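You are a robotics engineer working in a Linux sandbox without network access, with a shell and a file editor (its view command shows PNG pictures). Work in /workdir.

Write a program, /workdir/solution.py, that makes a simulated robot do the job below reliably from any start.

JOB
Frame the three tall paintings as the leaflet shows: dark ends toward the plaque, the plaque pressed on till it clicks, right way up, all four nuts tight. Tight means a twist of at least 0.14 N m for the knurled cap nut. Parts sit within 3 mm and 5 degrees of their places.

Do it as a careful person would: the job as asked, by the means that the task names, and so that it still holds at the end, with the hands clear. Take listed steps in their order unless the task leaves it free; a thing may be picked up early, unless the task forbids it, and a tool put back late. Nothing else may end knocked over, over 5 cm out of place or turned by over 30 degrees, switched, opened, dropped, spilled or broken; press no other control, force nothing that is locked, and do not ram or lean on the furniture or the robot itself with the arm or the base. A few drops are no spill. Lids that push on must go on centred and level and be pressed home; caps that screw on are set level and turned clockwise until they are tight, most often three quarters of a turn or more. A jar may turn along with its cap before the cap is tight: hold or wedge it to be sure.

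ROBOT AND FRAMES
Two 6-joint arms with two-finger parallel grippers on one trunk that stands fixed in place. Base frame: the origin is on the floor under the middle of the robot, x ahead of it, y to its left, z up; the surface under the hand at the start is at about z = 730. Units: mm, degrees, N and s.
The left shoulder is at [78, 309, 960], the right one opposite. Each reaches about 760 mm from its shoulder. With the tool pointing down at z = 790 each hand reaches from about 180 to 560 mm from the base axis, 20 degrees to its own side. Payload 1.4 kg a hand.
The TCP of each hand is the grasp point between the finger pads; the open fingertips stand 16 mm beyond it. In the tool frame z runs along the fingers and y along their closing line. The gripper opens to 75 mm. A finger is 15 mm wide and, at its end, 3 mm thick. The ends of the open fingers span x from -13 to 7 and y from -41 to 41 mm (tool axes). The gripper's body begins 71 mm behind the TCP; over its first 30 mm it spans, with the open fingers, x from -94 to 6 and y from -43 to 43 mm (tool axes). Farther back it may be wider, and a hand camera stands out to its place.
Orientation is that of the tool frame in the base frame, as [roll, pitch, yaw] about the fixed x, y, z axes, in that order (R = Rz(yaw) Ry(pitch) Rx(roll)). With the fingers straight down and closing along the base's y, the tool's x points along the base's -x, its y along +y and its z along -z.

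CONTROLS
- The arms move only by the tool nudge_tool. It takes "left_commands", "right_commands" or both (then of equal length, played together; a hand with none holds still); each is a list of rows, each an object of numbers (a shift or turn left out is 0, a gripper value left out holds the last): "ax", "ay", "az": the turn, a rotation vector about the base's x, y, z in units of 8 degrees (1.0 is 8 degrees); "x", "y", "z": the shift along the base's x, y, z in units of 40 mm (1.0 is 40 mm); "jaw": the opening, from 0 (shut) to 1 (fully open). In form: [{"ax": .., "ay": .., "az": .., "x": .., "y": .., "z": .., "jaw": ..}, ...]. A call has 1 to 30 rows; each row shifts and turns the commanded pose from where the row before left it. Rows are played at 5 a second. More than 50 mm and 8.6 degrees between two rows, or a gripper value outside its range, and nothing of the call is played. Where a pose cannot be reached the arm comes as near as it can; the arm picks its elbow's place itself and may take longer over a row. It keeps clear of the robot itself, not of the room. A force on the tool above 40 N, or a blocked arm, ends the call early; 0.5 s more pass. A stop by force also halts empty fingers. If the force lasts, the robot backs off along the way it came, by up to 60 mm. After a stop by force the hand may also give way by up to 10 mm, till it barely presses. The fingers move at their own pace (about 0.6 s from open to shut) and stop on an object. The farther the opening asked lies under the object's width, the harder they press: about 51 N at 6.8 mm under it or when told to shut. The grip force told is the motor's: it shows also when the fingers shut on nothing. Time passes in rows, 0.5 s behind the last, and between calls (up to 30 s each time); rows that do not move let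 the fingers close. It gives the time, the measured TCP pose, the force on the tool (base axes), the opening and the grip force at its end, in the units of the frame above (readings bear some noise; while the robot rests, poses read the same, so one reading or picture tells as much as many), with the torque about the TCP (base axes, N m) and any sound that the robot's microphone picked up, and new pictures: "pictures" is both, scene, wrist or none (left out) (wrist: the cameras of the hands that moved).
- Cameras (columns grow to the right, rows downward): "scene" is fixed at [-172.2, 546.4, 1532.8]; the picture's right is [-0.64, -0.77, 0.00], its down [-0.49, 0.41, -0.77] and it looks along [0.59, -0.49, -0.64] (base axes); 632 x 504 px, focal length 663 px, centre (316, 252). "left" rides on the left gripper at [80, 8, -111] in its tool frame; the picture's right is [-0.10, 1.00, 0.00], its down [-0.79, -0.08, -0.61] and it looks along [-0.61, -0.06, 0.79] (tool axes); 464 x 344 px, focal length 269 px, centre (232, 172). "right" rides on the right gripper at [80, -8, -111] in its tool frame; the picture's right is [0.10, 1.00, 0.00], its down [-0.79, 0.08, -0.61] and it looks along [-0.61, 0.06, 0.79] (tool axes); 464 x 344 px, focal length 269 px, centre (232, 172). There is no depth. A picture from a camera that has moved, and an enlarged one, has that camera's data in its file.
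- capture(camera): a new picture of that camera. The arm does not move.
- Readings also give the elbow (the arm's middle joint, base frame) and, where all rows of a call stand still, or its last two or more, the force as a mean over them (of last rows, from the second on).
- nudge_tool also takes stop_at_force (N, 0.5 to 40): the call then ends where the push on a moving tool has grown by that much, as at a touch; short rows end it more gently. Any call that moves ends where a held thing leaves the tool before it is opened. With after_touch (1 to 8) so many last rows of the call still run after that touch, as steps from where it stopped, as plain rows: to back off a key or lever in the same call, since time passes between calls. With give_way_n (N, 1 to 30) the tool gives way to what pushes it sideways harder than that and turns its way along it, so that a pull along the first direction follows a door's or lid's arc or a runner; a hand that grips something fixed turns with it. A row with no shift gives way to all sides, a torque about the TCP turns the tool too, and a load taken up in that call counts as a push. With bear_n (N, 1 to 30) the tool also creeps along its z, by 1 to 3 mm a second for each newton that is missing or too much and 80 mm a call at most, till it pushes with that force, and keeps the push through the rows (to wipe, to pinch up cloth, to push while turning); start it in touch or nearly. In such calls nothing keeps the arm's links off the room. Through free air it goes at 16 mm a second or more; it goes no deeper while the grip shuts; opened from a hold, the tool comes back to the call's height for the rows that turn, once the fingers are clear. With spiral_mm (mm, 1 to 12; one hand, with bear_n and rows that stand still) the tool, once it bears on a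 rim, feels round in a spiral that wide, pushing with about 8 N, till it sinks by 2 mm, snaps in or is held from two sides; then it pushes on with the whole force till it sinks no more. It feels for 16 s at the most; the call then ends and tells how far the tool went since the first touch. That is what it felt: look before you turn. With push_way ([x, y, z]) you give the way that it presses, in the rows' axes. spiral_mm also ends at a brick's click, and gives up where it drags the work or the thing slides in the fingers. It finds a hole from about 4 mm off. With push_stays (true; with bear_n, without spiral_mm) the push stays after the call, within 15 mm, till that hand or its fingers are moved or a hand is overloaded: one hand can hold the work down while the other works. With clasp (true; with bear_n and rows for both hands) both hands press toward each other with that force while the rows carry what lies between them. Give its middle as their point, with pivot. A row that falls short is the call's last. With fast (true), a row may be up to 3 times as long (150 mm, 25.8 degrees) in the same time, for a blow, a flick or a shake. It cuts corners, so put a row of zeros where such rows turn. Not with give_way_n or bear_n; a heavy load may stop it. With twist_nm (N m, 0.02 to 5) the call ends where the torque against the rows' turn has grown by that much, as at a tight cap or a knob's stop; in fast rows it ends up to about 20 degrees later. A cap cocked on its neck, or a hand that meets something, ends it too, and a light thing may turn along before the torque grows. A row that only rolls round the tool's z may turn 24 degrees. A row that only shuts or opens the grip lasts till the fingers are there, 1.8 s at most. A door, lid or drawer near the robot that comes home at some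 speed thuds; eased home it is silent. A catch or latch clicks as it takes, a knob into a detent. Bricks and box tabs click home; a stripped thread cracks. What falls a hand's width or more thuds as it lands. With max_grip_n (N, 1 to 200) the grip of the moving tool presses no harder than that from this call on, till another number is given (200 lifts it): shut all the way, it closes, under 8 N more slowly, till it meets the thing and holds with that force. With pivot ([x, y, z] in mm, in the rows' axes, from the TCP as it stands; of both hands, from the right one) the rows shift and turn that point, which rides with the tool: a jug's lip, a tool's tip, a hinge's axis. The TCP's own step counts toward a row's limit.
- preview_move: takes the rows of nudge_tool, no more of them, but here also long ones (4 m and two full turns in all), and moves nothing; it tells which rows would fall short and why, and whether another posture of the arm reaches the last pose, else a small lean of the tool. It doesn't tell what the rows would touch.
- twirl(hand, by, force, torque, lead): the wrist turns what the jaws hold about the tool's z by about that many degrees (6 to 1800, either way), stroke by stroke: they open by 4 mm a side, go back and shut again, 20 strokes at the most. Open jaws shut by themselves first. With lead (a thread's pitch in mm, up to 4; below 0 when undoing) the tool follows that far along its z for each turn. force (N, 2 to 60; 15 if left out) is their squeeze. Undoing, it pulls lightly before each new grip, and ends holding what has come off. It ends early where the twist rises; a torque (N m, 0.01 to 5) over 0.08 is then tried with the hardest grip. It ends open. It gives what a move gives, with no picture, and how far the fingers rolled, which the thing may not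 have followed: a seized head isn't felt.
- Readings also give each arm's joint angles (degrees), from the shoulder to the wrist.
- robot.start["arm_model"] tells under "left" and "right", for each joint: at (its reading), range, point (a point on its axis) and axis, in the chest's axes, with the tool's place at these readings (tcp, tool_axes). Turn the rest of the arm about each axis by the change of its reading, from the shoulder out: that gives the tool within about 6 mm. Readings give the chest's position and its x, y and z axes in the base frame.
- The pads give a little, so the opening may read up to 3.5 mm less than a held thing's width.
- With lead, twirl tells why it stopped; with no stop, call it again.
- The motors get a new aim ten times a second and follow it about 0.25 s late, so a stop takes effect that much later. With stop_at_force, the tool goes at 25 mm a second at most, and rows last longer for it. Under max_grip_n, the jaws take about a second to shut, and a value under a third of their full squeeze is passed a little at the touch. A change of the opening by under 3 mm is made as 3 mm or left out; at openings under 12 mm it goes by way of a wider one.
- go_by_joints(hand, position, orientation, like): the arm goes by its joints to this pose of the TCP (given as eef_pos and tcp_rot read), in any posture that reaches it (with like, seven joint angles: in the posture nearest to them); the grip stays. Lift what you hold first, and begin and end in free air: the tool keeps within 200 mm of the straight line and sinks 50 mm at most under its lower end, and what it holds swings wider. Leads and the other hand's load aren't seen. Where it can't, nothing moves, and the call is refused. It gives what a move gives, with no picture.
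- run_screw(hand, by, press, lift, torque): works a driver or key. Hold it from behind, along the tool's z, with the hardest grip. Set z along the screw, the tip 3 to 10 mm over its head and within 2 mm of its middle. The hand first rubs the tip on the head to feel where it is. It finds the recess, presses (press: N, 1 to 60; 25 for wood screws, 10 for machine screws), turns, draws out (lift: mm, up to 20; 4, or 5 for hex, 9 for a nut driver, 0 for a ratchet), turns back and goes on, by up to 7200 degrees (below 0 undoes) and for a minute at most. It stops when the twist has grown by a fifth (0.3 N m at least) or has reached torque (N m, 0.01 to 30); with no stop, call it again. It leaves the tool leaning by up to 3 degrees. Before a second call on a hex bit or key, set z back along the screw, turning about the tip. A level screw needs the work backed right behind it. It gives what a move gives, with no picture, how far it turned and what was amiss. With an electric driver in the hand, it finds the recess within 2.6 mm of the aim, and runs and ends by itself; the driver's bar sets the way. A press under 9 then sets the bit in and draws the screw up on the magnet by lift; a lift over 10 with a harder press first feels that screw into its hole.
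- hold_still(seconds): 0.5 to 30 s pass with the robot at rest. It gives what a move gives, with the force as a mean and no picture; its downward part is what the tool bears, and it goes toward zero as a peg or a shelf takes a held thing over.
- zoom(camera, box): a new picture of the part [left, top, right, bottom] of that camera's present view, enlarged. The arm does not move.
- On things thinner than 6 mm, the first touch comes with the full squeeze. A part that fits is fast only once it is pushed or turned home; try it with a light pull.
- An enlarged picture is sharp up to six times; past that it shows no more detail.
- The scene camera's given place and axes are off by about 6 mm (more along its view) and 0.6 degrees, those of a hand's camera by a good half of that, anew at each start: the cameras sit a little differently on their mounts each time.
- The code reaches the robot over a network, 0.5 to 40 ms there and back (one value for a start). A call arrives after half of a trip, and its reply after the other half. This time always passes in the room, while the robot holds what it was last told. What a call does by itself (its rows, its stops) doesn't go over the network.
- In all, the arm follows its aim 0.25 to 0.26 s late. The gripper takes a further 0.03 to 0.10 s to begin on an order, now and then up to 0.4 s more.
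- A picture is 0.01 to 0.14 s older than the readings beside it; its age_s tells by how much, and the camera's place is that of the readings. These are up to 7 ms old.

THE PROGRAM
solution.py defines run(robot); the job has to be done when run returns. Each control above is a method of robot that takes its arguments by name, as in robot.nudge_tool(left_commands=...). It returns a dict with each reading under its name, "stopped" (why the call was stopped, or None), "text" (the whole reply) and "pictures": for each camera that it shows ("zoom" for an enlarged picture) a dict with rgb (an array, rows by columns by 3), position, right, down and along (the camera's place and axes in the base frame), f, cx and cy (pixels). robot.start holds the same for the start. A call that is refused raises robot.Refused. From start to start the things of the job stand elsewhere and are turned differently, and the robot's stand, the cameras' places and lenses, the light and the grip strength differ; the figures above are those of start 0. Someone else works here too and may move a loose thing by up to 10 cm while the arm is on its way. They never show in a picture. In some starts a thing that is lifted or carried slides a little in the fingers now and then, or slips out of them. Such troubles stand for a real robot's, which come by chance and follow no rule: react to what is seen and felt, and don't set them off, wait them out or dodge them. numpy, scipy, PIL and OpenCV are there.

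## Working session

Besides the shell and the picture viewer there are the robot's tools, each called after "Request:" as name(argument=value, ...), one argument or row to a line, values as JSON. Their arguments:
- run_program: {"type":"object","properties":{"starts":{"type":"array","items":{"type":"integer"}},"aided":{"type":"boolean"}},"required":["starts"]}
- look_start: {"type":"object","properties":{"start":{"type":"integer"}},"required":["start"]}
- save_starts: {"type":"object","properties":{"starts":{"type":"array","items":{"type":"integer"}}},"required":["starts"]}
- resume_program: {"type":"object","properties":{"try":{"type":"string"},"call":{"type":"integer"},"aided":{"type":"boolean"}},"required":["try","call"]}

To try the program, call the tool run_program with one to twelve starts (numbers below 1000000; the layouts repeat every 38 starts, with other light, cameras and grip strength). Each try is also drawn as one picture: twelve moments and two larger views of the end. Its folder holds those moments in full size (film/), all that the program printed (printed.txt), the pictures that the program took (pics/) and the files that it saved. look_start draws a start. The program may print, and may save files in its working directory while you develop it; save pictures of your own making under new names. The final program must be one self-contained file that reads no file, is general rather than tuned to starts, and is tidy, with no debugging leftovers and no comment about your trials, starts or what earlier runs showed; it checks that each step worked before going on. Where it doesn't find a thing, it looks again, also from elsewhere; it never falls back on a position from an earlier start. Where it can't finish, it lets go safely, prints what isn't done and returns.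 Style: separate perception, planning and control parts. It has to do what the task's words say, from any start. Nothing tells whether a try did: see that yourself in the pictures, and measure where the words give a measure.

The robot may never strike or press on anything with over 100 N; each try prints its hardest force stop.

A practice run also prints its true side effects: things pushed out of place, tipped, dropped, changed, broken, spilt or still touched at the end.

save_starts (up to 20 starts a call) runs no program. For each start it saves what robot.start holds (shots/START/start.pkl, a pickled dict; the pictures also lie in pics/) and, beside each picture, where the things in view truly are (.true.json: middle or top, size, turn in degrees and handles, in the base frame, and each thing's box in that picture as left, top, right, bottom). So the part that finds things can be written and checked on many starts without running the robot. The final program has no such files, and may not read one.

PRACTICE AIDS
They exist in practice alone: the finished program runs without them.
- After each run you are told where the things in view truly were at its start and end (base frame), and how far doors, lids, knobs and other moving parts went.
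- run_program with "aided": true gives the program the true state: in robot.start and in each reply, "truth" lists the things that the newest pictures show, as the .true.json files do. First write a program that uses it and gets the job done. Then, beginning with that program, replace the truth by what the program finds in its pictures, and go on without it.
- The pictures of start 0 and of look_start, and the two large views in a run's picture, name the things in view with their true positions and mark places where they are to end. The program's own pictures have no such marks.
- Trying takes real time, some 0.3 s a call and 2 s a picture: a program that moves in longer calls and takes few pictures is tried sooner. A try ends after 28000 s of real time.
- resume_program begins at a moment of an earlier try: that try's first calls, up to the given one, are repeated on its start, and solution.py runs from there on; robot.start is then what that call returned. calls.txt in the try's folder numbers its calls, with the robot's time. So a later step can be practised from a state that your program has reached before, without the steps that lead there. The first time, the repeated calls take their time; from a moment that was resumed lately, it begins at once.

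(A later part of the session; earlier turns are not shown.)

```bash
cd /workdir; cat src/a_geom.py src/b_shapes.py
```

```text
import copy
import functools
import itertools
from typing import NamedTuple

import cv2
import numpy as np
from scipy.linalg import block_diag
from scipy.spatial.transform import Rotation

# ======================================================================
# Geometry helpers. Poses are 4x4 matrices; lengths in mm, angles in degrees.
# ======================================================================

EX, EY, EZ = np.eye(3)


def unit(v):
    return np.asarray(v, float) / np.linalg.norm(v)


def grid(*axes):
    return np.array(list(itertools.product(*axes)), float)


def wrap(angle, period=360.0):
    return (angle + period / 2) % period - period / 2


def rot(vector):
    """Rotation matrix of a rotation vector."""
    return cv2.Rodrigues(np.radians(np.asarray(vector, float)))[0]


def rotvec(R):
    return Rotation.from_matrix(R).as_rotvec(degrees=True)


def pose(p=(0, 0, 0), R=None):
    T = np.eye(4)
    T[:3, 3] = p
    if R is not None:
        T[:3, :3] = R
    return T


def flat_pose(x, y, z, yaw=0.0):
    return pose((x, y, z), rot(EZ * yaw))


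def inv(T):
    return pose(-T[:3, :3].T @ T[:3, 3], T[:3, :3].T)


def apply(T, points):
    return np.asarray(points, float) @ T[:3, :3].T + T[:3, 3]


def moved(T, step):
    """T shifted by step[:3] and turned about its own origin by step[3:], in the outer axes."""
    return pose(T[:3, 3] + step[:3], rot(step[3:]) @ T[:3, :3])


def step_between(A, B):
    """The step for which moved(A, step) is B."""
    return np.r_[B[:3, 3] - A[:3, 3], rotvec(B[:3, :3] @ A[:3, :3].T)]


def shifted(T, shift):
    return pose(T[:3, 3] + shift, T[:3, :3])


def raised(T, height):
    return shifted(T, EZ * height)


def yaw_of(T):
    return np.degrees(np.arctan2(T[1, 0], T[0, 0]))


def tilt_of(T):
    return np.degrees(np.arccos(np.clip(T[2, 2], -1, 1)))


# ======================================================================
# Arm kinematics. Joint 1 and joint 6 count anticlockwise seen from above for both arms.
# ======================================================================

BASES = {'left': np.array([60.0, 300.0, 960.0]), 'right': np.array([60.0, -300.0, 960.0])}
SHOULDER_OUT, UPPER_ARM, WRIST_DROP = 20.0, 264.0, 74.0
FOREARM, FOREARM_BEND = np.hypot(245.0, 60.0), np.degrees(np.arctan2(60.0, 245.0))
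WRIST_IN_TOOL = np.array([-44.0, 0.0, -166.3])
TOOL_DOWN = np.diag([-1.0, 1.0, -1.0])
JOINT_LOW = np.array([-100.0, -40.0, 22.0, -84.0, -80.0, -115.0])
JOINT_HIGH = np.array([100.0, 110.0, 170.0, 84.0, 80.0, 115.0])


def joint_axes(hand, q):
    """A point on each joint's axis, the axes, and the TCP's orientation."""
    upper, fore, last = np.radians([q[1], q[1] + q[2] - FOREARM_BEND, q[1] + q[2] + q[3]])
    links = [(0, 0, 0), (SHOULDER_OUT, 0, 0)]
    links += [(length * np.sin(a), 0, length * np.cos(a))
              for length, a in ((UPPER_ARM, upper), (FOREARM, fore), (WRIST_DROP, last))]
    swing = rot(EZ * q[0])
    pitched = swing @ rot(EY * (q[1] + q[2] + q[3] - 180))
    rolled = pitched @ rot(EX * q[4])
    points = BASES[hand] + np.cumsum(links + [(0, 0, 0)], axis=0) @ swing.T
    axes = np.array([EZ, swing[:, 1], swing[:, 1], swing[:, 1], pitched[:, 0], rolled[:, 2]])
    return points, axes, rolled @ rot(EZ * q[5]) @ TOOL_DOWN


def forward(hand, q):
    """Pose of the TCP at the joint angles q."""
    points, _, R = joint_axes(hand, q)
    return pose(points[5] - R @ WRIST_IN_TOOL, R)


def inverse(hand, T):
    """Joint angles for the TCP pose T (elbow up), or None beyond the arm's length."""
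    w = apply(T, WRIST_IN_TOOL) - BASES[hand]
    swing = np.degrees(np.arctan2(w[1], w[0]))
    M = rot(EZ * -swing) @ T[:3, :3] @ TOOL_DOWN
    side = np.degrees(np.arcsin(np.clip(-M[1, 2], -1, 1)))
    last = np.degrees(np.arctan2(M[0, 2], M[2, 2])) + 180
    spin = np.degrees(np.arctan2(M[1, 0], M[1, 1]))
    r = np.hypot(w[0], w[1]) - SHOULDER_OUT - WRIST_DROP * np.sin(np.radians(last))
    z = w[2] - WRIST_DROP * np.cos(np.radians(last))
    c = (r * r + z * z - UPPER_ARM ** 2 - FOREARM ** 2) / (2 * UPPER_ARM * FOREARM)
    if abs(c) > 1:
        return None
    bend = np.arccos(c)
    upper = np.degrees(np.arctan2(r, z) - np.arctan2(FOREARM * np.sin(bend), UPPER_ARM + FOREARM * c))
    elbow = np.degrees(bend) + FOREARM_BEND
    return np.array([swing, upper, elbow, last - upper - elbow, side, spin])


def joint_margin(hand, T):
    """Degrees left to the nearest joint limit; negative where the pose is out of reach."""
    q = inverse(hand, T)
    return -99.0 if q is None else float(np.minimum(q - JOINT_LOW, JOINT_HIGH - q).min())


def jacobian(hand, q):
    """The TCP's step for one degree of each joint, in columns."""
    points, axes, R = joint_axes(hand, q)
    return np.c_[np.radians(np.cross(axes, points[5] - R @ WRIST_IN_TOOL - points)), axes].T

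# ======================================================================
# Shapes of the parts. Each part's origin is the middle of its underside, x along its length.
# ======================================================================


class Shape:
    """Convex solids, which hide what lies behind them, and the edges that show in a picture."""

    def __init__(self, size):
        self.size = np.array(size, float)
        self.normals, self.offsets = np.zeros((0, 8, 3)), np.zeros((0, 8))
        self.points, self.tangents = np.zeros((0, 3)), np.zeros((0, 3))
        self.turned = []

    def solid(self, normals, offsets):
        order = np.arange(8) % len(offsets)
        self.normals = np.concatenate([self.normals, [np.asarray(normals, float)[order]]])
        self.offsets = np.concatenate([self.offsets, [np.asarray(offsets, float)[order]]])

    def box(self, low, high):
        self.solid(np.r_[np.eye(3), -np.eye(3)], np.r_[high, -np.array(low)])

    def line(self, a, b, spacing):
        a, b = np.array(a, float), np.array(b, float)
        n = max(1, round(np.linalg.norm(b - a) / spacing))
        self.points = np.r_[self.points, a + np.outer((np.arange(n) + 0.5) / n, b - a)]
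        self.tangents = np.r_[self.tangents, np.tile(unit(b - a), (n, 1))]

    def loop(self, corners, spacing):
        for a, b in zip(corners, np.roll(corners, -1, axis=0)):
            self.line(a, b, spacing)

    def ring(self, x, y, z, radius, n=10):
        a = np.arange(n) * 2 * np.pi / n
        self.points = np.r_[self.points, np.c_[x + radius * np.cos(a), y + radius * np.sin(a), np.full(n, z)]]
        self.tangents = np.r_[self.tangents, np.c_[-np.sin(a), np.cos(a), np.zeros(n)]]

    def prism(self, outline, width, spacing):
        """Edges of an outline in x and z that is drawn out along y."""
        for y in (-width / 2, width / 2):
            self.loop([(x, y, z) for x, z in outline], spacing)
        for x, z in outline:
            self.line((x, -width / 2, z), (x, width / 2, z), min(spacing, 4))

    def block(self, length, width, height, spacing):
        self.box((-length / 2, -width / 2, 0), (length / 2, width / 2, height))
        self.prism([(-length / 2, 0), (length / 2, 0), (length / 2, height), (-length / 2, height)], width, spacing)

    def post(self, x, y, low, high, radius, levels):
        """An upright cylinder; its two sides show at so many levels."""
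        a = np.arange(6) * np.pi / 3
        normals = np.r_[np.c_[np.cos(a), np.sin(a), np.zeros(6)], [EZ, -EZ]]
        self.solid(normals, np.r_[normals[:6] @ (x, y, 0) + 0.87 * radius, high, -low])
        self.turned += [(x, y, low + (high - low) * (i + 0.5) / levels, radius, 0.0) for i in range(levels)]

    def edges(self, eye):
        """Edge points and their directions as seen from eye (in the shape's frame), hidden ones included."""
        if not self.turned:
            return self.points, self.tangents
        x, y, z, radius, slope = np.array(self.turned).T
        dx, dy = eye[0] - x, eye[1] - y
        c = (radius + slope * (eye[2] - z)) / np.maximum(np.hypot(dx, dy), 1e-6)
        shown = np.abs(c) < 1
        points, tangents = [self.points], [self.tangents]
        for side in (-1, 1):
            a = np.arctan2(dy, dx) + side * np.arccos(np.clip(c, -1, 1))
            points.append(np.c_[x + radius * np.cos(a), y + radius * np.sin(a), z][shown])
            tangents.append(np.c_[slope * np.cos(a), slope * np.sin(a), np.ones(len(a))][shown])
        return np.concatenate(points), np.concatenate(tangents)

    def hides(self, points, eye, grow=-0.25):
        """Which points (in the shape's frame) have one of the solids between them and eye."""
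        normals = self.normals.reshape(-1, 3)
        gap = (self.offsets.ravel() + grow - points @ normals.T).reshape(len(points), -1, 8)
        rate = ((eye - points) @ normals.T).reshape(gap.shape)
        rate[np.abs(rate) < 1e-9] = 1e-9
        t = gap / rate
        enter = np.where(rate < 0, t, 0).max(axis=2)
        leave = np.where(rate > 0, t, 1).min(axis=2)
        return (np.maximum(enter, 0) < leave).any(axis=1)

    def distance(self, points):
        """How far the nearest of the points (in the shape's frame) lies outside the solids, at least."""
        beyond = points @ self.normals.reshape(-1, 3).T - self.offsets.ravel()
        return beyond.reshape(len(points), -1, 8).max(axis=2).min()

    def corners(self):
        return grid((-0.5, 0.5), (-0.5, 0.5), (0, 1)) * self.size


TABLE_Z, TRAY_TOP, BOARD_TOP = 730.0, 8.0, 10.0
COLUMNS, PEG_ROWS, PEG_TOP = (-64, 0, 64), (-25, 45), 20.0
PLAQUE_Y, PIN_TOP = -66.0, 17.0
STUD_X, STUD_Y, STUD_TOP = 110.0, 90.0, 44.0


def board_shape():
    shape = Shape((238, 198, BOARD_TOP))
    shape.box((-119, -99, 0), (119, 99, BOARD_TOP))
    shape.prism([(-119, 2), (119, 2), (119, BOARD_TOP), (-119, BOARD_TOP)], 198, 6)
    for x, y in itertools.product(COLUMNS, PEG_ROWS):
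        shape.post(x, y, BOARD_TOP, PEG_TOP - 1, 3.0, 3)
        shape.ring(x, y, PEG_TOP - 0.5, 2.6, 8)
    for x, y in itertools.product((-STUD_X, STUD_X), (-STUD_Y, STUD_Y)):
        shape.post(x, y, BOARD_TOP, STUD_TOP - 1, 2.75, 9)
        shape.ring(x, y, STUD_TOP - 0.5, 2.4, 8)
    for x in (-20, 20):
        shape.post(x, PLAQUE_Y, BOARD_TOP, PIN_TOP - 1.5, 2.4, 2)
    for a, b in ((28.3, 5.6), (29.7, 7.0)):
        shape.loop([(x, PLAQUE_Y + y, BOARD_TOP) for x, y in ((-a, -b), (a, -b), (a, b), (-a, b))], 6)
    return shape


def block_shape(size, spacing, holes=()):
    shape = Shape(size)
    shape.block(*size, spacing)
    for x in holes:
        shape.ring(x, 0, size[2], 3.45, 12)
    return shape


def rail_shape(length, tabs_low):
    shape = Shape((length, 18, 24))
    end, lap = length / 2, length / 2 - 18.5
    full, cut = (0, 24) if tabs_low else (24, 0)
    shape.box((-lap, -9, 0), (lap, 9, 24))
    shape.box((-end, -9, min(full, 12)), (end, 9, max(full, 12)))
    half = [(end, full), (end, 12), (lap, 12), (lap, cut)]
    shape.prism(half + [(-x, z) for x, z in half[::-1]], 18, 5)
    for x in (9 - end, end - 9):
        shape.ring(x, 0, max(full, 12), 3.85, 12)
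        shape.ring(x, 0, min(full, 12), 3.85, 12)
    return shape


def nut_shape():
    shape = Shape((19, 19, 16))
    shape.post(0, 0, 0, 11, 9.5, 5)
    shape.ring(0, 0, 0, 9.5, 24)
    shape.ring(0, 0, 0, 3.0, 10)
    shape.ring(0, 0, 11, 9.5, 24)
    for a in np.radians(np.arange(10, 90, 10)):
        shape.turned.append((0, 0, 11 + 5 * np.sin(a), 8.7 * np.cos(a), -8.7 / 5 * np.tan(a)))
    return shape


PAINTING = block_shape((120, 50, 16), 4)
SHAPES = {'board': board_shape(), 'cleat': block_shape((106, 36, 14), 4, (-35, 35)),
          'orange painting': PAINTING, 'pink painting': PAINTING, 'blue painting': PAINTING,
          'plaque': block_shape((60, 16, 14), 3), 'long rail': rail_shape(238, True),
          'short rail': rail_shape(198, False), 'nut': nut_shape()}

# The hand, in its tool frame. A finger's sections: height over the tip, back edge, thickness.
FINGER_TIP, FINGER_FRONT, FULL_OPENING = 16.0, 6.0, 75.0
FINGER_SECTIONS = np.array([(0, -8.5, 3.2), (28, -36.5, 8.2), (50, -58.5, 17.5), (68, -94.0, 24.0), (88, -94.0, 26.0)])
PALM = grid((-94, 6), (-64, 64), (-64, -101))
HAND_BULK = np.r_[grid(np.linspace(-94, 6, 9), np.linspace(-43, 43, 8), [-71]),
                  grid(np.linspace(-94, 6, 9), (-75, -60, 60, 75), (-101, -150)),
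                  grid((66, 78, 90, 102), (-20, -7, 7, 20), (-100, -134))]


def finger_sections(opening):
    """For each of the two fingers, the corners of its sections."""
    return np.array([[[(x, side * (opening / 2 + y), FINGER_TIP - up) for x in (back, FINGER_FRONT) for y in (0, thick)]
                      for up, back, thick in FINGER_SECTIONS] for side in (-1, 1)])


@functools.lru_cache(maxsize=64)
def finger_points(opening):
    """Points all over the two fingers."""
    points = []
    for up in (0, 3, 6, 10, 14, 19, 25, 32, 40, 50, 60, 68):
        back, thick = (np.interp(up, FINGER_SECTIONS[:, 0], FINGER_SECTIONS[:, k]) for k in (1, 2))
        across = np.array([-thick, 0, opening, opening + thick]) - opening / 2
        points.append(grid(np.linspace(back, FINGER_FRONT, 4 + up // 6), across, [FINGER_TIP - up]))
    return np.concatenate(points)


def open_hand_shape(hand):
    """The outline of the open hand as its own camera sees it."""
    shape = Shape((100, 120, 90))
    shape.box((-94, -43, -101), (-90, 43, -95))
    outline = [(6, 59.8, -45.5), (6, 45.7, -11.5), (6, 40.7, 15.8), (6, 38.0, 15.8), (-8.5, 38.4, 15.8), (-48.5, 41.2, -23.5)]
    for side in (-1, 1):
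        corners = np.array(outline) * (1, side, 1)
        for a, b in zip(corners, corners[1:]):
            shape.line(a, b, 2)
    side = 1 if hand == 'left' else -1
    shape.line((6, 5 * side, -64), (6, 22 * side, -64), 2)
    return shape


def camera_in_tool(hand):
    side = 1 if hand == 'left' else -1
    R = rot(EZ * 5.6 * side) @ rot(EY * -37.7) @ rot(EZ * 90)
    return pose(rot(EZ * 5.6 * side) @ (80.8, -0.4 * side, -110.7), R)
```

```bash
cd /workdir; cat src/c_track.py src/d_world.py
```

```text
# ======================================================================
# Perception: fitting a shape's edges to pictures
# ======================================================================


class View:
    """A wrist picture with the arm's state when it was taken. World.aim gives it its camera pose, T."""

    def __init__(self, hand, picture, joints, lag, opening):
        self.hand, self.joints, self.lag = hand, joints, lag
        self.rgb = np.asarray(picture['rgb'], np.float32)
        self.f, self.centre = picture['f'], np.array([picture['cx'], picture['cy']]) - 0.5
        self.size = np.array(self.rgb.shape[1::-1])
        self.T = camera_in_tool(hand)
        self.clear = np.ones(self.rgb.shape[:2], np.uint8)
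        fingers = finger_sections(opening)
        for piece in [PALM] + [finger[k:k + 2].reshape(-1, 3) for finger in fingers for k in range(len(finger) - 1)]:
            cv2.fillConvexPoly(self.clear, cv2.convexHull(self.project(piece)[0].round().astype(np.int32)), 0)
        self.clear = cv2.erode(self.clear, np.ones((15, 15)))

    def project(self, points):
        c = (points - self.T[:3, 3]) @ self.T[:3, :3]
        return self.centre + self.f * c[..., :2] / np.maximum(c[..., 2:], 1.0), c[..., 2]

    def shows(self, points):
        """Which points lie inside the picture and not behind the hand."""
        uv, depth = self.project(points)
        inside = ((uv >= 3) & (uv <= self.size - 4)).all(axis=-1) & (depth > 30)
        pixel = np.clip(uv, 0, self.size - 1).round().astype(int)
        return inside & (self.clear[pixel[..., 1], pixel[..., 0]] > 0)

    def sample(self, uv, image=None):
        uv = np.asarray(uv, np.float32)
        return cv2.remap(self.rgb if image is None else image, uv[..., 0], uv[..., 1], cv2.INTER_LINEAR,
                         borderMode=cv2.BORDER_REPLICATE)


def edge_candidates(view, uv, normal, reach, keep=4):
    """Offsets (pixels along normal) and strengths of the colour edges near the points uv."""
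    steps = np.arange(-reach - 2, reach + 3)
    line = uv[:, None] + steps[:, None] * normal[:, None]
    tangent = (normal @ [[0, 1], [-1, 0]])[:, None]
    strips = [view.sample(line + k * tangent) for k in (-2, -1, 0, 1, 2)]
    profile = sum(strips) / 5
    across = np.linalg.norm(profile[:, 2:] - profile[:, :-2], axis=2) / 2
    along = np.linalg.norm(strips[4] + strips[3] - strips[1] - strips[0], axis=2)[:, 2:-2] / 6
    before, here, after = across[:, :-2], across[:, 1:-1], across[:, 2:]
    floor = 2.0 + 0.035 * np.linalg.norm(profile, axis=2)[:, 2:-2]
    strength = np.where((here > before) & (here >= after), here ** 2 / (here ** 2 + floor ** 2 + 6 * along ** 2), 0)
    offset = steps[2:-2] + 0.5 * (before - after) / np.minimum(before - 2 * here + after, -1e-6)
    best = np.argsort(-strength, axis=1)[:, :keep]
    return np.take_along_axis(offset, best, 1), np.take_along_axis(strength, best, 1)


def unhidden(view, points, bodies):
    """Which points the view shows past the bodies, a list of (shape, pose)."""
    shown = view.shows(points)
    for shape, T in bodies:
        if shown.any():
            back = inv(T)
            shown[shown] = ~shape.hides(apply(back, points[shown]), apply(back, view.T[:3, 3]))
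    return shown


def visible_edges(view, shape, T, others):
    """Pixels and picture normals of the shape's edge points, and how far a step of T moves them along these."""
    points, tangents = shape.edges(apply(inv(T), view.T[:3, 3]))
    points, tangents = apply(T, points), tangents @ T[:3, :3].T
    uv, depth = view.project(points)
    run = view.project(points + 0.1 * tangents)[0] - uv
    length = np.linalg.norm(run, axis=1)
    keep = unhidden(view, points, [(shape, T)] + others) & (length * depth > 0.02 * view.f)
    normal = (run[keep] / length[keep, None]) @ [[0, -1], [1, 0]]
    slope = np.c_[normal, -(normal * (uv[keep] - view.centre)).sum(1) / view.f]
    gradient = slope * (view.f / depth[keep, None]) @ view.T[:3, :3].T
    return uv[keep], normal, np.c_[gradient, np.radians(np.cross(points[keep] - T[:3, 3], gradient))]


def settle(J, offset, strength, steps, pull, info, widths):
    """Moves each trial step towards the nearest agreement with the edges, through ever narrower tolerances."""
    outer = (J[:, :, None] * J[:, None]).reshape(len(J), 36)
    for width in widths:
        miss = offset[None] - (steps @ J.T)[:, :, None]
        share = strength * np.exp(-0.5 * (miss / width) ** 2)
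        total = share.sum(2)
        weight = 0.5 / (total + 0.15) / width ** 2
        H = ((total * weight) @ outer).reshape(-1, 6, 6) + info
        b = ((share * miss).sum(2) * weight) @ J - (steps + pull) @ info
        steps = steps + np.linalg.solve(H, b[..., None])[..., 0]
    miss = offset[None] - (steps @ J.T)[:, :, None]
    return steps, (strength * np.exp(-0.5 * (miss / widths[-1]) ** 2)).max(2), H


class Fit(NamedTuple):
    T: np.ndarray
    cov: np.ndarray
    match: float
    count: int


def fit_edges(views, shape, start, cov, others):
    """The pose near start, within about cov, at which the shape's edges lie on those in the views."""
    info, T = np.linalg.inv(cov), start
    for stage in range(3):
        edges = [(view, *visible_edges(view, shape, T, others)) for view in views]
        edges = [e for e in edges if len(e[1]) >= 6]
        if not edges:
            return Fit(start, cov, 0.0, 0)
        J = np.concatenate([e[3] for e in edges])
        doubt = np.sqrt(((J @ cov) * J).sum(1).max()) if stage == 0 else 0.0
        reach = int(np.clip(2.5 * doubt, 5, 45))
        found = [edge_candidates(view, uv, normal, reach, 4 if reach < 20 else 6) for view, uv, normal, _ in edges]
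        offset, strength = (np.concatenate(part) for part in zip(*found))
        steps, widths = np.zeros((1, 6)), (1.5, 1, 1)
        if doubt > 1:
            trials = np.random.default_rng(0).multivariate_normal(np.zeros(6), cov, int(min(8 * doubt, 100)))
            steps, widths = np.r_[steps, trials], np.geomspace(np.clip(doubt / 2, 1.5, 6), 1.3, 8)
            few = slice(None, None, len(J) // 250 + 1)
            J, offset, strength = J[few], offset[few], strength[few]
        pull = step_between(start, T)
        steps, match, H = settle(J, offset, strength, steps, pull, info, widths)
        best = (match.sum(1) - 0.5 * (((steps + pull) @ info) * (steps + pull)).sum(1)).argmax()
        T = moved(T, steps[best])
    return Fit(T, np.linalg.inv(H[best]), float(match[best].mean()), len(J))


# ======================================================================
# Perception: one Kalman filter over the errors of both arms and the poses of all things
# ======================================================================

# A joint's error has four causes: a fixed offset, sag under the hand's weight, give under the motor's torque and a
# rest that is new at each pose. Usual values and spreads, in degrees:
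JOINT_ERRORS = np.array([(0, 0.4, 0, 0, 0, 0), (0, 0, 0.15, 0.5, 0.1, 0),
                         (-0.29, -0.07, -0.04, -0.1, -0.25, -0.14), (0, 0, 0, 0, 0, 0)])
JOINT_SPREAD = np.array([(1.2, 2, 2.8, 2.8, 2, 3), (0.01, 0.2, 0.25, 0.4, 0.3, 0.01),
                         (0.12, 0.04, 0.08, 0.07, 0.1, 0.07), (0.08, 0.07, 0.07, 0.1, 0.1, 0.1)])
STAND_TILT = {'left': (0.27, -0.7, 0), 'right': (-0.27, -0.7, 0)}
STAND_SPREAD = np.array([4.0, 3.0, 2.5, 0.25, 0.35, 0.01])
MOUNT_SPREAD = np.array([3.0, 3.0, 3.0, 0.3, 0.3, 0.3])


def lever(F, T):
    """Takes a step of the pose F into the step of the pose T that is fixed to it."""
    G = np.eye(6)
    G[:3, 3:] = np.radians(np.cross(np.eye(3), T[:3, 3] - F[:3, 3]).T)
    return G


def both(R):
    return np.kron(np.eye(2), R)


class Frame:
    """A pose that hangs on a parent: a hand, the board or, for None, the room."""

    def __init__(self, parent, local, columns):
        self.parent, self.local, self.columns = parent, local, columns

    def locate(self, n):
        F, G = self.parent.locate(n) if self.parent else (np.eye(4), np.zeros((6, n)))
        T = F @ self.local
        G = lever(F, T) @ G
        G[:, self.columns] += both(F[:3, :3])
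        return T, G

    @property
    def T(self):
        return self.parent.T @ self.local if self.parent else self.local

    def correct(self, change):
        self.local = moved(self.local, change)


class Thing(Frame):
    def __init__(self, kind, local, columns):
        super().__init__(None, local, columns)
        self.kind = kind

    @property
    def shape(self):
        return SHAPES[self.kind]

    @property
    def middle(self):
        return apply(self.T, EZ * self.shape.size[2] / 2)


class Tool:
    """Where a hand truly is, given its arm's joint readings and how far these lag behind the command."""

    def __init__(self, hand, stand, columns):
        self.hand, self.stand, self.columns = hand, stand, columns
        self.errors = JOINT_ERRORS.copy()
        self.joints, self.lag = np.zeros(6), np.zeros(6)

    def causes(self, q, lag):
        J = jacobian(self.hand, q)
        weight_at = forward(self.hand, q)[:3, :3] @ (-35, 0, -110)
        load = -(np.degrees(J[2]) + np.cross(J[3:].T, weight_at)[:, 2]) / 100
        return np.array([np.ones(6), load, np.clip(lag, -4, 4), np.ones(6)])

    def footing(self):
        return self.stand.T @ pose(-BASES[self.hand])

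    def true_pose(self, q, lag):
        return self.footing() @ forward(self.hand, q + (self.errors * self.causes(q, lag)).sum(0))

    def rough_reading_for(self, T):
        q = inverse(self.hand, inv(self.footing()) @ T)
        return None if q is None else q - self.errors[0]

    def reading_for(self, T, lag):
        """The joint readings at which the hand truly has the pose T, or None."""
        q = inverse(self.hand, inv(self.footing()) @ T)
        return None if q is None else q - (self.errors * self.causes(q - self.errors[0], lag)).sum(0)

    def locate(self, n):
        F, G = self.stand.locate(n)
        T, causes = self.T, self.causes(self.joints, self.lag)
        J = jacobian(self.hand, self.joints + (self.errors * causes).sum(0))
        G = lever(F, T) @ G
        G[:, self.columns] = np.hstack([J * cause for cause in causes])
        return T, G

    @property
    def T(self):
        return self.true_pose(self.joints, self.lag)

    def correct(self, change):
        self.errors += change.reshape(4, 6)


class World:
    def __init__(self):
        self.cov = np.zeros((0, 0))
        self.stands = {hand: Frame(None, pose(BASES[hand], rot(STAND_TILT[hand])), self.allot(STAND_SPREAD))
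                       for hand in BASES}
        self.tools = {hand: Tool(hand, stand, self.allot(JOINT_SPREAD.ravel())) for hand, stand in self.stands.items()}
        self.cameras = {hand: Frame(tool, camera_in_tool(hand), self.allot(MOUNT_SPREAD))
                        for hand, tool in self.tools.items()}
        self.things, self.fixtures, self.casts = [], {}, {}

    def allot(self, spread):
        n = len(self.cov)
        self.cov = block_diag(self.cov, np.diag(np.square(spread)))
        return np.arange(n, len(self.cov))

    def forget(self, columns, cov):
        self.cov[columns], self.cov[:, columns] = 0, 0
        self.cov[np.ix_(columns, columns)] = cov

    def add(self, kind, T, spread):
        thing = Thing(kind, T, self.allot(spread))
        self.put(thing, None, T, spread)
        self.things.append(thing)
        return thing

    @property
    def board(self):
        return self.things[0]

    def loose_parts(self):
        return [thing for thing in self.things[1:] if thing.parent is None]

    def put(self, thing, parent, local, spread, about=None):
        """Hangs thing on parent, with that doubt about its pose there."""
        thing.parent, thing.local = parent, local
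        self.forget(thing.columns, 0)
        self.loosen(thing, spread, about)

    def loosen(self, thing, spread, about=None):
        """Adds doubt about a thing's pose, in its own frame or in the frame about (given in its parent's)."""
        about = thing.local if about is None else about
        G = lever(about, thing.local) @ both(about[:3, :3])
        self.cov[np.ix_(thing.columns, thing.columns)] += G @ np.diag(np.square(spread)) @ G.T

    def bodies(self, but=None):
        return [(thing.shape, thing.T) for thing in self.things if thing is not but]

    def fit_mount(self, views):
        """Finds the camera's place on a hand from the open fingers, which alone stay sharp in the mean of its views."""
        hand, camera = views[0].hand, self.cameras[views[0].hand]
        mean = copy.copy(views[0])
        mean.rgb, mean.T = np.mean([view.rgb for view in views], axis=0), camera_in_tool(hand)
        mean.clear = np.ones_like(mean.clear)
        G = lever(mean.T, np.eye(4))
        fit = fit_edges([mean], open_hand_shape(hand), np.eye(4), G @ np.diag(MOUNT_SPREAD ** 2) @ G.T, [])
        if fit.match > 0.55:
            camera.local = inv(fit.T) @ mean.T
            G = np.linalg.inv(G)
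            self.forget(camera.columns, G @ (fit.cov + np.diag([0.3, 0.15, 0.3, 0.1, 0.1, 0.1]) ** 2) @ G.T)

    def aim(self, view):
        tool = self.tools[view.hand]
        tool.errors[3] = 0
        view.T = tool.true_pose(view.joints, view.lag) @ self.cameras[view.hand].local
        return view

    def enter(self, view):
        """Makes view the one that the next observations come from."""
        tool = self.tools[view.hand]
        tool.joints, tool.lag, tool.errors[3] = view.joints, view.lag, 0
        self.forget(tool.columns[18:], np.diag(JOINT_SPREAD[3] ** 2))
        self.cov[tool.columns[:6], tool.columns[:6]] += 0.01 ** 2

    def observe(self, view, thing, least=0.4):
        """Fits thing in the entered view; a fit that matches at least so well corrects the filter."""
        n = len(self.cov)
        view.T, eye = self.cameras[view.hand].locate(n)
        T, G = thing.locate(n)
        G = G - lever(view.T, T) @ eye
        turn = np.degrees(0.25 / thing.shape.size[0])
        doubt = G @ self.cov @ G.T + np.diag(np.square([0.12, 0.12, 0.3, 2 * turn, 2 * turn, turn]))
        fit = fit_edges([view], thing.shape, T, doubt, self.bodies(thing))
        if fit.match >= least and fit.count >= 12:
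            gain = self.cov @ G.T @ np.linalg.inv(doubt)
            self.cov = self.cov - gain @ (doubt - fit.cov) @ gain.T
            self.cov = (self.cov + self.cov.T) / 2
            change = gain @ step_between(T, fit.T)
            for part in [*self.stands.values(), *self.tools.values(), *self.cameras.values(), *self.things]:
                part.correct(change[part.columns])
        return fit

    def absorb(self, views, things):
        """Observes the things in all views. Returns how well each one matched, None where it hardly showed."""
        present = [(tool, tool.joints, tool.lag) for tool in self.tools.values()]
        sums = np.zeros((len(things), 2))
        for view in views:
            self.enter(view)
            for total, thing in zip(sums, things):
                fit = self.observe(view, thing)
                total += fit.match * fit.count, fit.count
        for tool, joints, lag in present:
            tool.joints, tool.lag = joints, lag
        return [matched / count if count >= 20 else None for matched, count in sums]
```

```bash
cd /workdir; cat src/e_find.py; cat src/dev_main.py src/dev_rec.py src/exp9.py src/exp7.py
```

```text
# ======================================================================
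# Perception: finding things by colour and size on a map of the table
# ======================================================================

MAP_STEP = 2.0
MAP_X, MAP_Y = np.meshgrid(np.arange(170, 800, MAP_STEP), np.arange(-680, 680, MAP_STEP), indexing='ij')

# Hue and its tolerance (degrees), least and most saturation, least texture; all on logarithms of the colours.
COLOURS = {'cleat': (59, 10, 0.25, 0.7, 0), 'orange painting': (60, 20, 0.15, 2, 0.04),
           'pink painting': (-30, 15, 0.15, 3, 0.03), 'blue painting': (-146, 20, 0.12, 2, 0.06),
           'dark end': (-98, 22, 0.08, 1, 0), 'rail': (37, 11, 0.17, 0.65, 0),
           'plaque': (75, 8, 0.55, 2, 0.06), 'nut': (77, 10, 0.3, 3, 0.25), 'rag': (85, 20, 0.5, 9, 0), 'mat': (-137, 15, 0.2, 0.6, 0),
           'green tray': (142, 22, 0.18, 0.6, 0), 'yellow tray': (66, 10, 0.25, 0.5, 0)}
FOUND_SPREAD = {'nut': (1.5, 1.5, 1.5, 2, 2, 0.1), 'rail': (1.5, 1.5, 1.5, 2, 0.5, 0.5)}
LEAST_MATCH = {'nut': 0.33}
RESTING_SPREAD = {'nut': (3, 3, 4, 3, 3, 0.1),
                  'long rail': (5, 3, 4, 7, 1.5, 2), 'short rail': (5, 3, 4, 7, 1.5, 2)}


def soft_step(x, width):
    return np.clip(0.5 + x / width, 0, 1)


def family(kind):
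    return 'rail' if kind.endswith('rail') else kind


class TableMap:
    """The views laid together, from above, on a level plane."""

    def __init__(self, views, height, casts):
        points = np.dstack([MAP_X, MAP_Y, np.full_like(MAP_X, TABLE_Z + height)])
        total, weights = 0, 1e-9
        for view in views:
            logs = np.log(view.rgb + 8) - np.float32(casts.get(view.hand, 0))
            grey = logs.mean(2)
            texture = np.sqrt(np.maximum(cv2.blur(grey * grey, (7, 7)) - cv2.blur(grey, (7, 7)) ** 2, 0))
            ray = points - view.T[:3, 3]
            weight = view.shows(points) * (ray[..., 2] ** 2 / (ray ** 2).sum(2)) ** 6
            total = total + view.sample(view.project(points)[0], np.dstack([logs, texture])) * weight[..., None]
            weights = weights + weight
        red, green, blue, self.texture = np.moveaxis(total / weights[..., None], 2, 0)
        self.hue = np.degrees(np.arctan2(green - blue, red - green))
        self.saturation, self.light = np.hypot(green - blue, red - green), (red + green + blue) / 3
        self.seen = weights > 1e-4

    def likeness(self, name):
        if name == 'board':
            return self.seen * soft_step(0.25 - self.saturation, 0.1) * soft_step(4.9 - self.light, 0.3) * (1 - self.likeness('mat'))
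        hue, tolerance, least, most, texture = COLOURS[name]
        like = (soft_step(tolerance - np.abs(wrap(self.hue - hue)), tolerance / 2) * self.seen
                * soft_step(np.minimum(self.saturation - least, most - self.saturation), 0.1)
                * soft_step(self.texture - texture + 0.02, 0.04))
        if name == 'nut':
            rag = cv2.morphologyEx(np.uint8(self.likeness('rag') > 0.5), cv2.MORPH_OPEN, np.ones((16, 16)))
            return like * (1 - cv2.dilate(rag, np.ones((31, 31))))
        return np.maximum(like, self.likeness('dark end')) if name.endswith('painting') else like


def footprint(shape, T, grow=0.0):
    """The cells of the map that lie under a shape."""
    corners = apply(T, shape.corners() + grow * np.sign(shape.corners()) * (1, 1, 0))[:, :2]
    cells = ((corners - (MAP_X[0, 0], MAP_Y[0, 0])) / MAP_STEP)[:, ::-1].round().astype(np.int32)
    return cv2.fillConvexPoly(np.zeros(MAP_X.shape, np.uint8), cv2.convexHull(cells), 1) > 0


def best_rectangles(likeness, length, width, count):
    """Places (score, x, y, yaw) of rectangles that are full of the likeness and have none around them."""
    side = int(np.hypot(*likeness.shape)) + 1
    middle = np.array(likeness.shape[::-1]) / 2
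    inner = (int(width / MAP_STEP) | 1, int(length / MAP_STEP) | 1)
    outer = (inner[0] + 8, inner[1] + 8)
    best, yaws = np.zeros(likeness.shape, np.float32), np.zeros(likeness.shape)
    for yaw in np.arange(0, 180, np.clip(700 / length, 3, 10) if length != width else 180):
        M = cv2.getRotationMatrix2D(tuple(middle), -yaw, 1)
        M[:, 2] += side / 2 - middle
        turned = cv2.warpAffine(np.float32(likeness), M, (side, side))
        inside, whole = cv2.blur(turned, inner), cv2.blur(turned, outer)
        around = (whole * np.prod(outer) - inside * np.prod(inner)) / (np.prod(outer) - np.prod(inner))
        score = cv2.warpAffine(inside - around, M, likeness.shape[::-1], flags=cv2.INTER_LINEAR | cv2.WARP_INVERSE_MAP)
        yaws[score > best] = yaw
        best = np.maximum(best, score)
    found = []
    while len(found) < count and best.max() > 0.2:
        cell = np.unravel_index(best.argmax(), best.shape)
        found.append((float(best[cell]), MAP_X[cell], MAP_Y[cell], yaws[cell]))
        best[footprint(Shape((length, width, 1)), flat_pose(*found[-1][1:3], 0, yaws[cell]), 4)] = 0
    return found


def resting_poses(kind, x, y, yaw):
    """The ways in which a thing may lie with its middle about over x, y: its pose and the spread of that."""
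    size = SHAPES[kind].size
    spread = np.array(RESTING_SPREAD.get(kind, (3, 3, 4, 0.7, 1, 3)), float)
    ways = [(rot(EZ * yaw), size[2], spread)]
    if family(kind) == 'rail':
        ways += [(rot(EZ * yaw) @ rot(EX * roll), size[2 if roll == 180 else 1], spread) for roll in (90, -90, 180)]
    if kind == 'nut':
        ways += [(rot(EZ * a) @ rot(EY * tilt), size[0], spread + (0, 0, 0, 9, 9, 0))
                 for tilt in (30, 90) for a in range(0, 360, 45)]
    return [(pose((x, y, TABLE_Z + 5 + height / 2) - R[:, 2] * size[2] / 2, R), spread) for R, height, spread in ways]


def best_views(views, shape, T, count):
    """The views that show most of a shape, and largest."""
    def worth(view):
        return view.shows(apply(T, shape.points)).mean() / np.linalg.norm(view.T[:3, 3] - T[:3, 3])
    return [view for view in sorted(views, key=worth, reverse=True)[:count] if worth(view) > 0]


def dark_end_first(views, T):
    """A painting's pose, turned so that its dark end lies at its negative x."""
    patch = grid(range(34, 58, 4), range(-20, 21, 5), [16])
    votes = 0
    for view in views:
        ends = [apply(T, patch * (side, 1, 1)) for side in (-1, 1)]
        if min(view.shows(end).mean() for end in ends) > 0.3:
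            low, high = (np.log(view.sample(view.project(end[view.shows(end)])[0][None]).max(2) + 8).mean() for end in ends)
            votes += high - low
    return T if votes >= 0 else T @ flat_pose(0, 0, 0, 180)


def identify(views, kind, place, others):
    """The way of lying, at a place on the map, that agrees best with the views."""
    ways = resting_poses(kind, *place)
    chosen = best_views(views, SHAPES[kind], ways[0][0], 4)
    fits = []
    for T, spread in ways:
        turn = both(T[:3, :3])
        fit = fit_edges(chosen, SHAPES[kind], T, turn @ np.diag(spread ** 2) @ turn.T, others)
        fits.append(fit._replace(match=fit.match - 0.03 * (tilt_of(T) > 1) - 0.07 * (tilt_of(T) > 150)))
    fit = max(fits, key=lambda fit: fit.match)
    return fit._replace(T=dark_end_first(views, fit.T)) if kind.endswith('painting') else fit


def find_parts(world, views, wanted, area=True):
    """Adds to the world those of the wanted kinds that the views show in that area of the map."""
    wanted = list(wanted)
    for name in ('pink painting', 'orange painting', 'blue painting', 'cleat', 'rail', 'plaque', 'nut'):
        kinds = sorted({kind for kind in wanted if family(kind) == name})
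        if not kinds:
            continue
        height = TRAY_TOP + 0.7 * SHAPES[kinds[0]].size[2] - 3 * (name == 'nut')
        likeness = TableMap([world.aim(view) for view in views], height, world.casts).likeness(name) * area
        for thing in world.things[1:]:
            likeness[footprint(thing.shape, thing.T, 1)] = 0
        options, found = [], []
        for kind in kinds:
            length, width = SHAPES[kind].size[:2]
            for score, *place in best_rectangles(likeness, length, width, sum(k in kinds for k in wanted) + 2):
                fit = identify(views, kind, place, world.bodies())
                options.append((score + 2 * fit.match + length / 400, kind, fit))
        for _, kind, fit in sorted(options, key=lambda option: -option[0]):
            cells = footprint(SHAPES[kind], fit.T, -2)
            if kind in wanted and fit.match > LEAST_MATCH.get(kind, 0.45) and likeness[cells].mean() > 0.25:
                wanted.remove(kind)
                found.append(world.add(kind, fit.T, FOUND_SPREAD.get(name, (1.5, 1.5, 1.5, 0.5, 0.5, 1))))
                likeness[cells] = 0
        world.absorb(views, found)


def find_fixtures(world, views):
    """Finds the mat and the trays by their colours. The leaflet stands at the far end of the mat."""
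    table = TableMap([world.aim(view) for view in views], TRAY_TOP, world.casts)
    covered = np.any([footprint(thing.shape, thing.T, 8) for thing in world.things], axis=0)
    for name, height in (('mat', 0), ('green tray', TRAY_TOP), ('yellow tray', TRAY_TOP)):
        cells = cv2.morphologyEx(np.uint8((table.likeness(name) > 0.5) & ~covered), cv2.MORPH_OPEN, np.ones((3, 3)))
        count, labels = cv2.connectedComponents(cv2.dilate(cells, np.ones((21, 21), np.uint8)))
        if count < 2:
            return False
        cells = (cells > 0) & (labels == np.bincount(labels[cells > 0]).argmax())
        (x, y), size, yaw = cv2.minAreaRect(np.float32(np.c_[MAP_X[cells], MAP_Y[cells]]))
        world.fixtures[name] = block_shape((*size, height + 1), 1000), flat_pose(x, y, TABLE_Z - 1, yaw)
    shape, T = world.fixtures['mat']
    near = pose((apply(T, shape.corners())[:, 0].min(), T[1, 3], TABLE_Z))
    world.fixtures['leaflet'] = block_shape((100, 560, 400), 1000), near @ pose((400, 0, -10), rot(EY * 12))
    return True


def colour_cast(views, board):
    """The colour that a camera gives to the grey board, as logarithms about their mean."""
    points = apply(board.T, grid(range(-100, 101, 10), range(-45, 90, 10), [BOARD_TOP]))
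    logs = np.log(np.concatenate([view.sample(view.project(points)[0][None])[0][view.shows(points)] for view in views]) + 8)
    return np.median(logs - logs.mean(1)[:, None], axis=0) if len(logs) else np.zeros(3)


def calibrate_on_board(world, views):
    """Puts the board into the empty world and calibrates both arms on it. Returns whether it was found."""
    table = TableMap([world.aim(view) for view in views], BOARD_TOP, {})
    trials = []
    for _, x, y, yaw in best_rectangles(table.likeness('board'), *SHAPES['board'].size[:2], 2):
        for turn in (0, 180, 90, 270):
            trial = copy.deepcopy(world)
            board = trial.add('board', flat_pose(x, y, TABLE_Z, yaw + turn), (12, 12, 0.15, 0.05, 0.05, 5))
            score = []
            for view in best_views([trial.aim(view) for view in views], board.shape, board.T, 12):
                trial.enter(view)
                fit = trial.observe(view, board, least=0.5)
                score.append((fit.match * fit.count, fit.count + 1))
            trials.append((np.divide(*np.sum(score, axis=0)) if score else 0, trial))
        if max(match for match, _ in trials) > 0.6:
            break
    match, best = max(trials, key=lambda item: item[0], default=(0, None))
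    if match < 0.55:
        return False
    vars(world).update(vars(best))
    world.casts = {hand: colour_cast([world.aim(view) for view in views if view.hand == hand], world.board)
                   for hand in BASES}
    return True
import os, time, pickle, traceback
np.set_printoptions(precision=1,suppress=True,linewidth=200)
REC=None
def note(*a):
    with open('notes.txt','a') as f: print(f'[{REC.n}]',*[round(float(x),2) if isinstance(x,(float,np.floating)) else x for x in a],file=f)
KNOWN=('left_','right_','chest','time','truth')
class Rec:
    def __init__(self, robot, n=0):
        self.robot=robot; self.start=robot.start; self.Refused=robot.Refused; self.n=n; self.log={n:('start',{},self.slim(robot.start))}
    def slim(self,r):
        out={k:v for k,v in r.items() if k not in('pictures','arm_model')}
        out['pictures']={c:{**{k:v for k,v in p.items() if k!='rgb'},'png':cv2.imencode('.jpg',p['rgb'],[1,95,cv2.IMWRITE_JPEG_SAMPLING_FACTOR,cv2.IMWRITE_JPEG_SAMPLING_FACTOR_444])[1].tobytes()} for c,p in (r.get('pictures') or {}).items()}
        return out
    def __getattr__(self,name):
        if name.startswith('__'): raise AttributeError(name)
        f=getattr(self.robot,name)
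        def call(**kw):
            r=f(**kw); self.n+=1; self.log[self.n]=(name,kw,self.slim(r))
            m=[l for l in r['text'].split('\n') if l and not l.startswith(KNOWN) and 'allow a turn' not in l and '.png' not in l and l!='taken']
            if r.get('stopped') or m: note('!!',name,r.get('stopped'),m)
            return r
        return call
    def save(self): pickle.dump(self.log,open('log.pkl','wb'))
OWN=('left_','right_','chest','time','truth')
class Rec:
    def __init__(self, robot, n=0):
        self.robot=robot; self.start=robot.start; self.Refused=robot.Refused; self.n=n; self.log={n:('start',{},self.slim(robot.start))}
    def slim(self,r):
        out={k:v for k,v in r.items() if k not in('pictures','arm_model')}
        out['pictures']={c:{**{k:v for k,v in p.items() if k!='rgb'},'png':cv2.imencode('.jpg',p['rgb'],[1,95,cv2.IMWRITE_JPEG_SAMPLING_FACTOR,cv2.IMWRITE_JPEG_SAMPLING_FACTOR_444])[1].tobytes()} for c,p in (r.get('pictures') or {}).items()}
        return out
    def __getattr__(self,name):
        if name.startswith('__'): raise AttributeError(name)
        f=getattr(self.robot,name)
        def call(**kw):
            r=f(**kw); self.n+=1; self.log[self.n]=(name,kw,self.slim(r))
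            m=[l for l in r['text'].split('\n') if l and not l.startswith(KNOWN) and 'allow a turn' not in l and '.png' not in l and l!='taken']
            if r.get('stopped') or m: note('!!',name,r.get('stopped'),m)
            return r
        return call
    def save(self): pickle.dump(self.log,open('log.pkl','wb'))
import io
class Pk(pickle.Pickler):
    def persistent_id(self,o):
        if isinstance(o,Rec): return 'REC'
        if isinstance(o,type) and globals().get(o.__name__) is o and o.__name__ in OWN: return o.__name__
    def reducer_override(self,o):
        if type(o).__name__ in OWN and not isinstance(o,(tuple,type)): return make,(type(o).__name__,),vars(o)
        if o is make: return str,('MAKE',)
        return NotImplemented
OWN=('Job','Arms','World','Frame','Thing','Tool','Shape','View')
def checkpoint(job,tag):
    import sys,types
    m=sys.modules.setdefault('devmod',types.ModuleType('devmod'))
    for k in OWN+('Slot','Grasp','Leg'): globals()[k].__module__='devmod'; setattr(m,k,globals()[k])
    robot,job.arms.robot=job.arms.robot,None; reply,job.arms.reply=job.arms.reply,None
    pickle.dump(job,open(f'ck_{REC.n}.pkl','wb')); job.arms.robot=robot; job.arms.reply=reply; note('CHECKPOINT',tag,'t',reply['time'],'cpu',time.process_time())
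def restore(path):
    import sys,types
    m=sys.modules.setdefault('devmod',types.ModuleType('devmod'))
    for k in OWN+('Slot','Grasp','Leg'): globals()[k].__module__='devmod'; setattr(m,k,globals()[k])
    job=pickle.load(open(path,'rb')); job.arms.robot=REC; return job
import json, time, pickle
np.set_printoptions(precision=2,suppress=True,linewidth=170)
class Rec:
    """Development only: logs every call."""
    def __init__(self, robot):
        self.robot=robot; self.start=robot.start; self.Refused=robot.Refused; self.log=[('start',{},self.slim(robot.start))]; self.n=0
    def slim(self,r):
        out={k:v for k,v in r.items() if k!='pictures'}
        out['pictures']={c:{**{k:v for k,v in p.items() if k!='rgb'},'png':cv2.imencode('.jpg',p['rgb'],[1,97,cv2.IMWRITE_JPEG_SAMPLING_FACTOR,cv2.IMWRITE_JPEG_SAMPLING_FACTOR_444])[1].tobytes()} for c,p in (r.get('pictures') or {}).items()}
        return out
    def __getattr__(self,name):
        f=getattr(self.robot,name)
        def call(**kw):
            r=f(**kw); self.n+=1; self.log.append((name,kw,self.slim(r))); return r
        return call
    def save(self):
        pickle.dump(self.log,open('log.pkl','wb'))
def run(robot):
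    global REC
    REC=Rec(robot,273)
    try:
        job=restore('/workdir/runs/012_start12/ck_273.pkl');W=job.world
        W.fixtures={k:(block_shape(sh.size,1000),T) for k,(sh,T) in W.fixtures.items()}
        p=[t for t in W.things if t.kind=='plaque'][0]
        if abs(yaw_of(p.T))>90:p.local=p.local@flat_pose(0,0,0,180)
        job.arms.travel('right',vantage(W,'right',p.middle,0,0,190),opening=75);v=job.arms.look('right');W.absorb([v],[p])
        z=job.arms.close_up('right',v,apply(p.T,p.shape.corners()));pickle.dump((z.rgb,z.project(apply(p.T,grid((-30,30),(-8,8),[14])))[0]),open('plaque.pkl','wb'))
        for slot in SLOTS[6:11]:
            job.fit(slot); checkpoint(job,slot.kind)
        job.arms.travel(job.active,vantage(job.world,job.active,job.world.board.T[:3,3],-30,0,280)); job.arms.look(job.active)
    except Exception: note(traceback.format_exc())
    REC.save()
def run(robot):
    global REC
    REC=Rec(robot)
    try:
        job=Job(REC); note('stock',job.take_stock(),job.missing()); checkpoint(job,'stock')
        job.slide_board(); checkpoint(job,'slid')
        for slot in SLOTS[:6]:
            job.fit(slot); checkpoint(job,slot.kind)
        job.arms.travel(job.active,vantage(job.world,job.active,job.world.board.T[:3,3],30,0,260)); job.arms.look(job.active)
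    except Exception: note(traceback.format_exc())
    REC.save()
```

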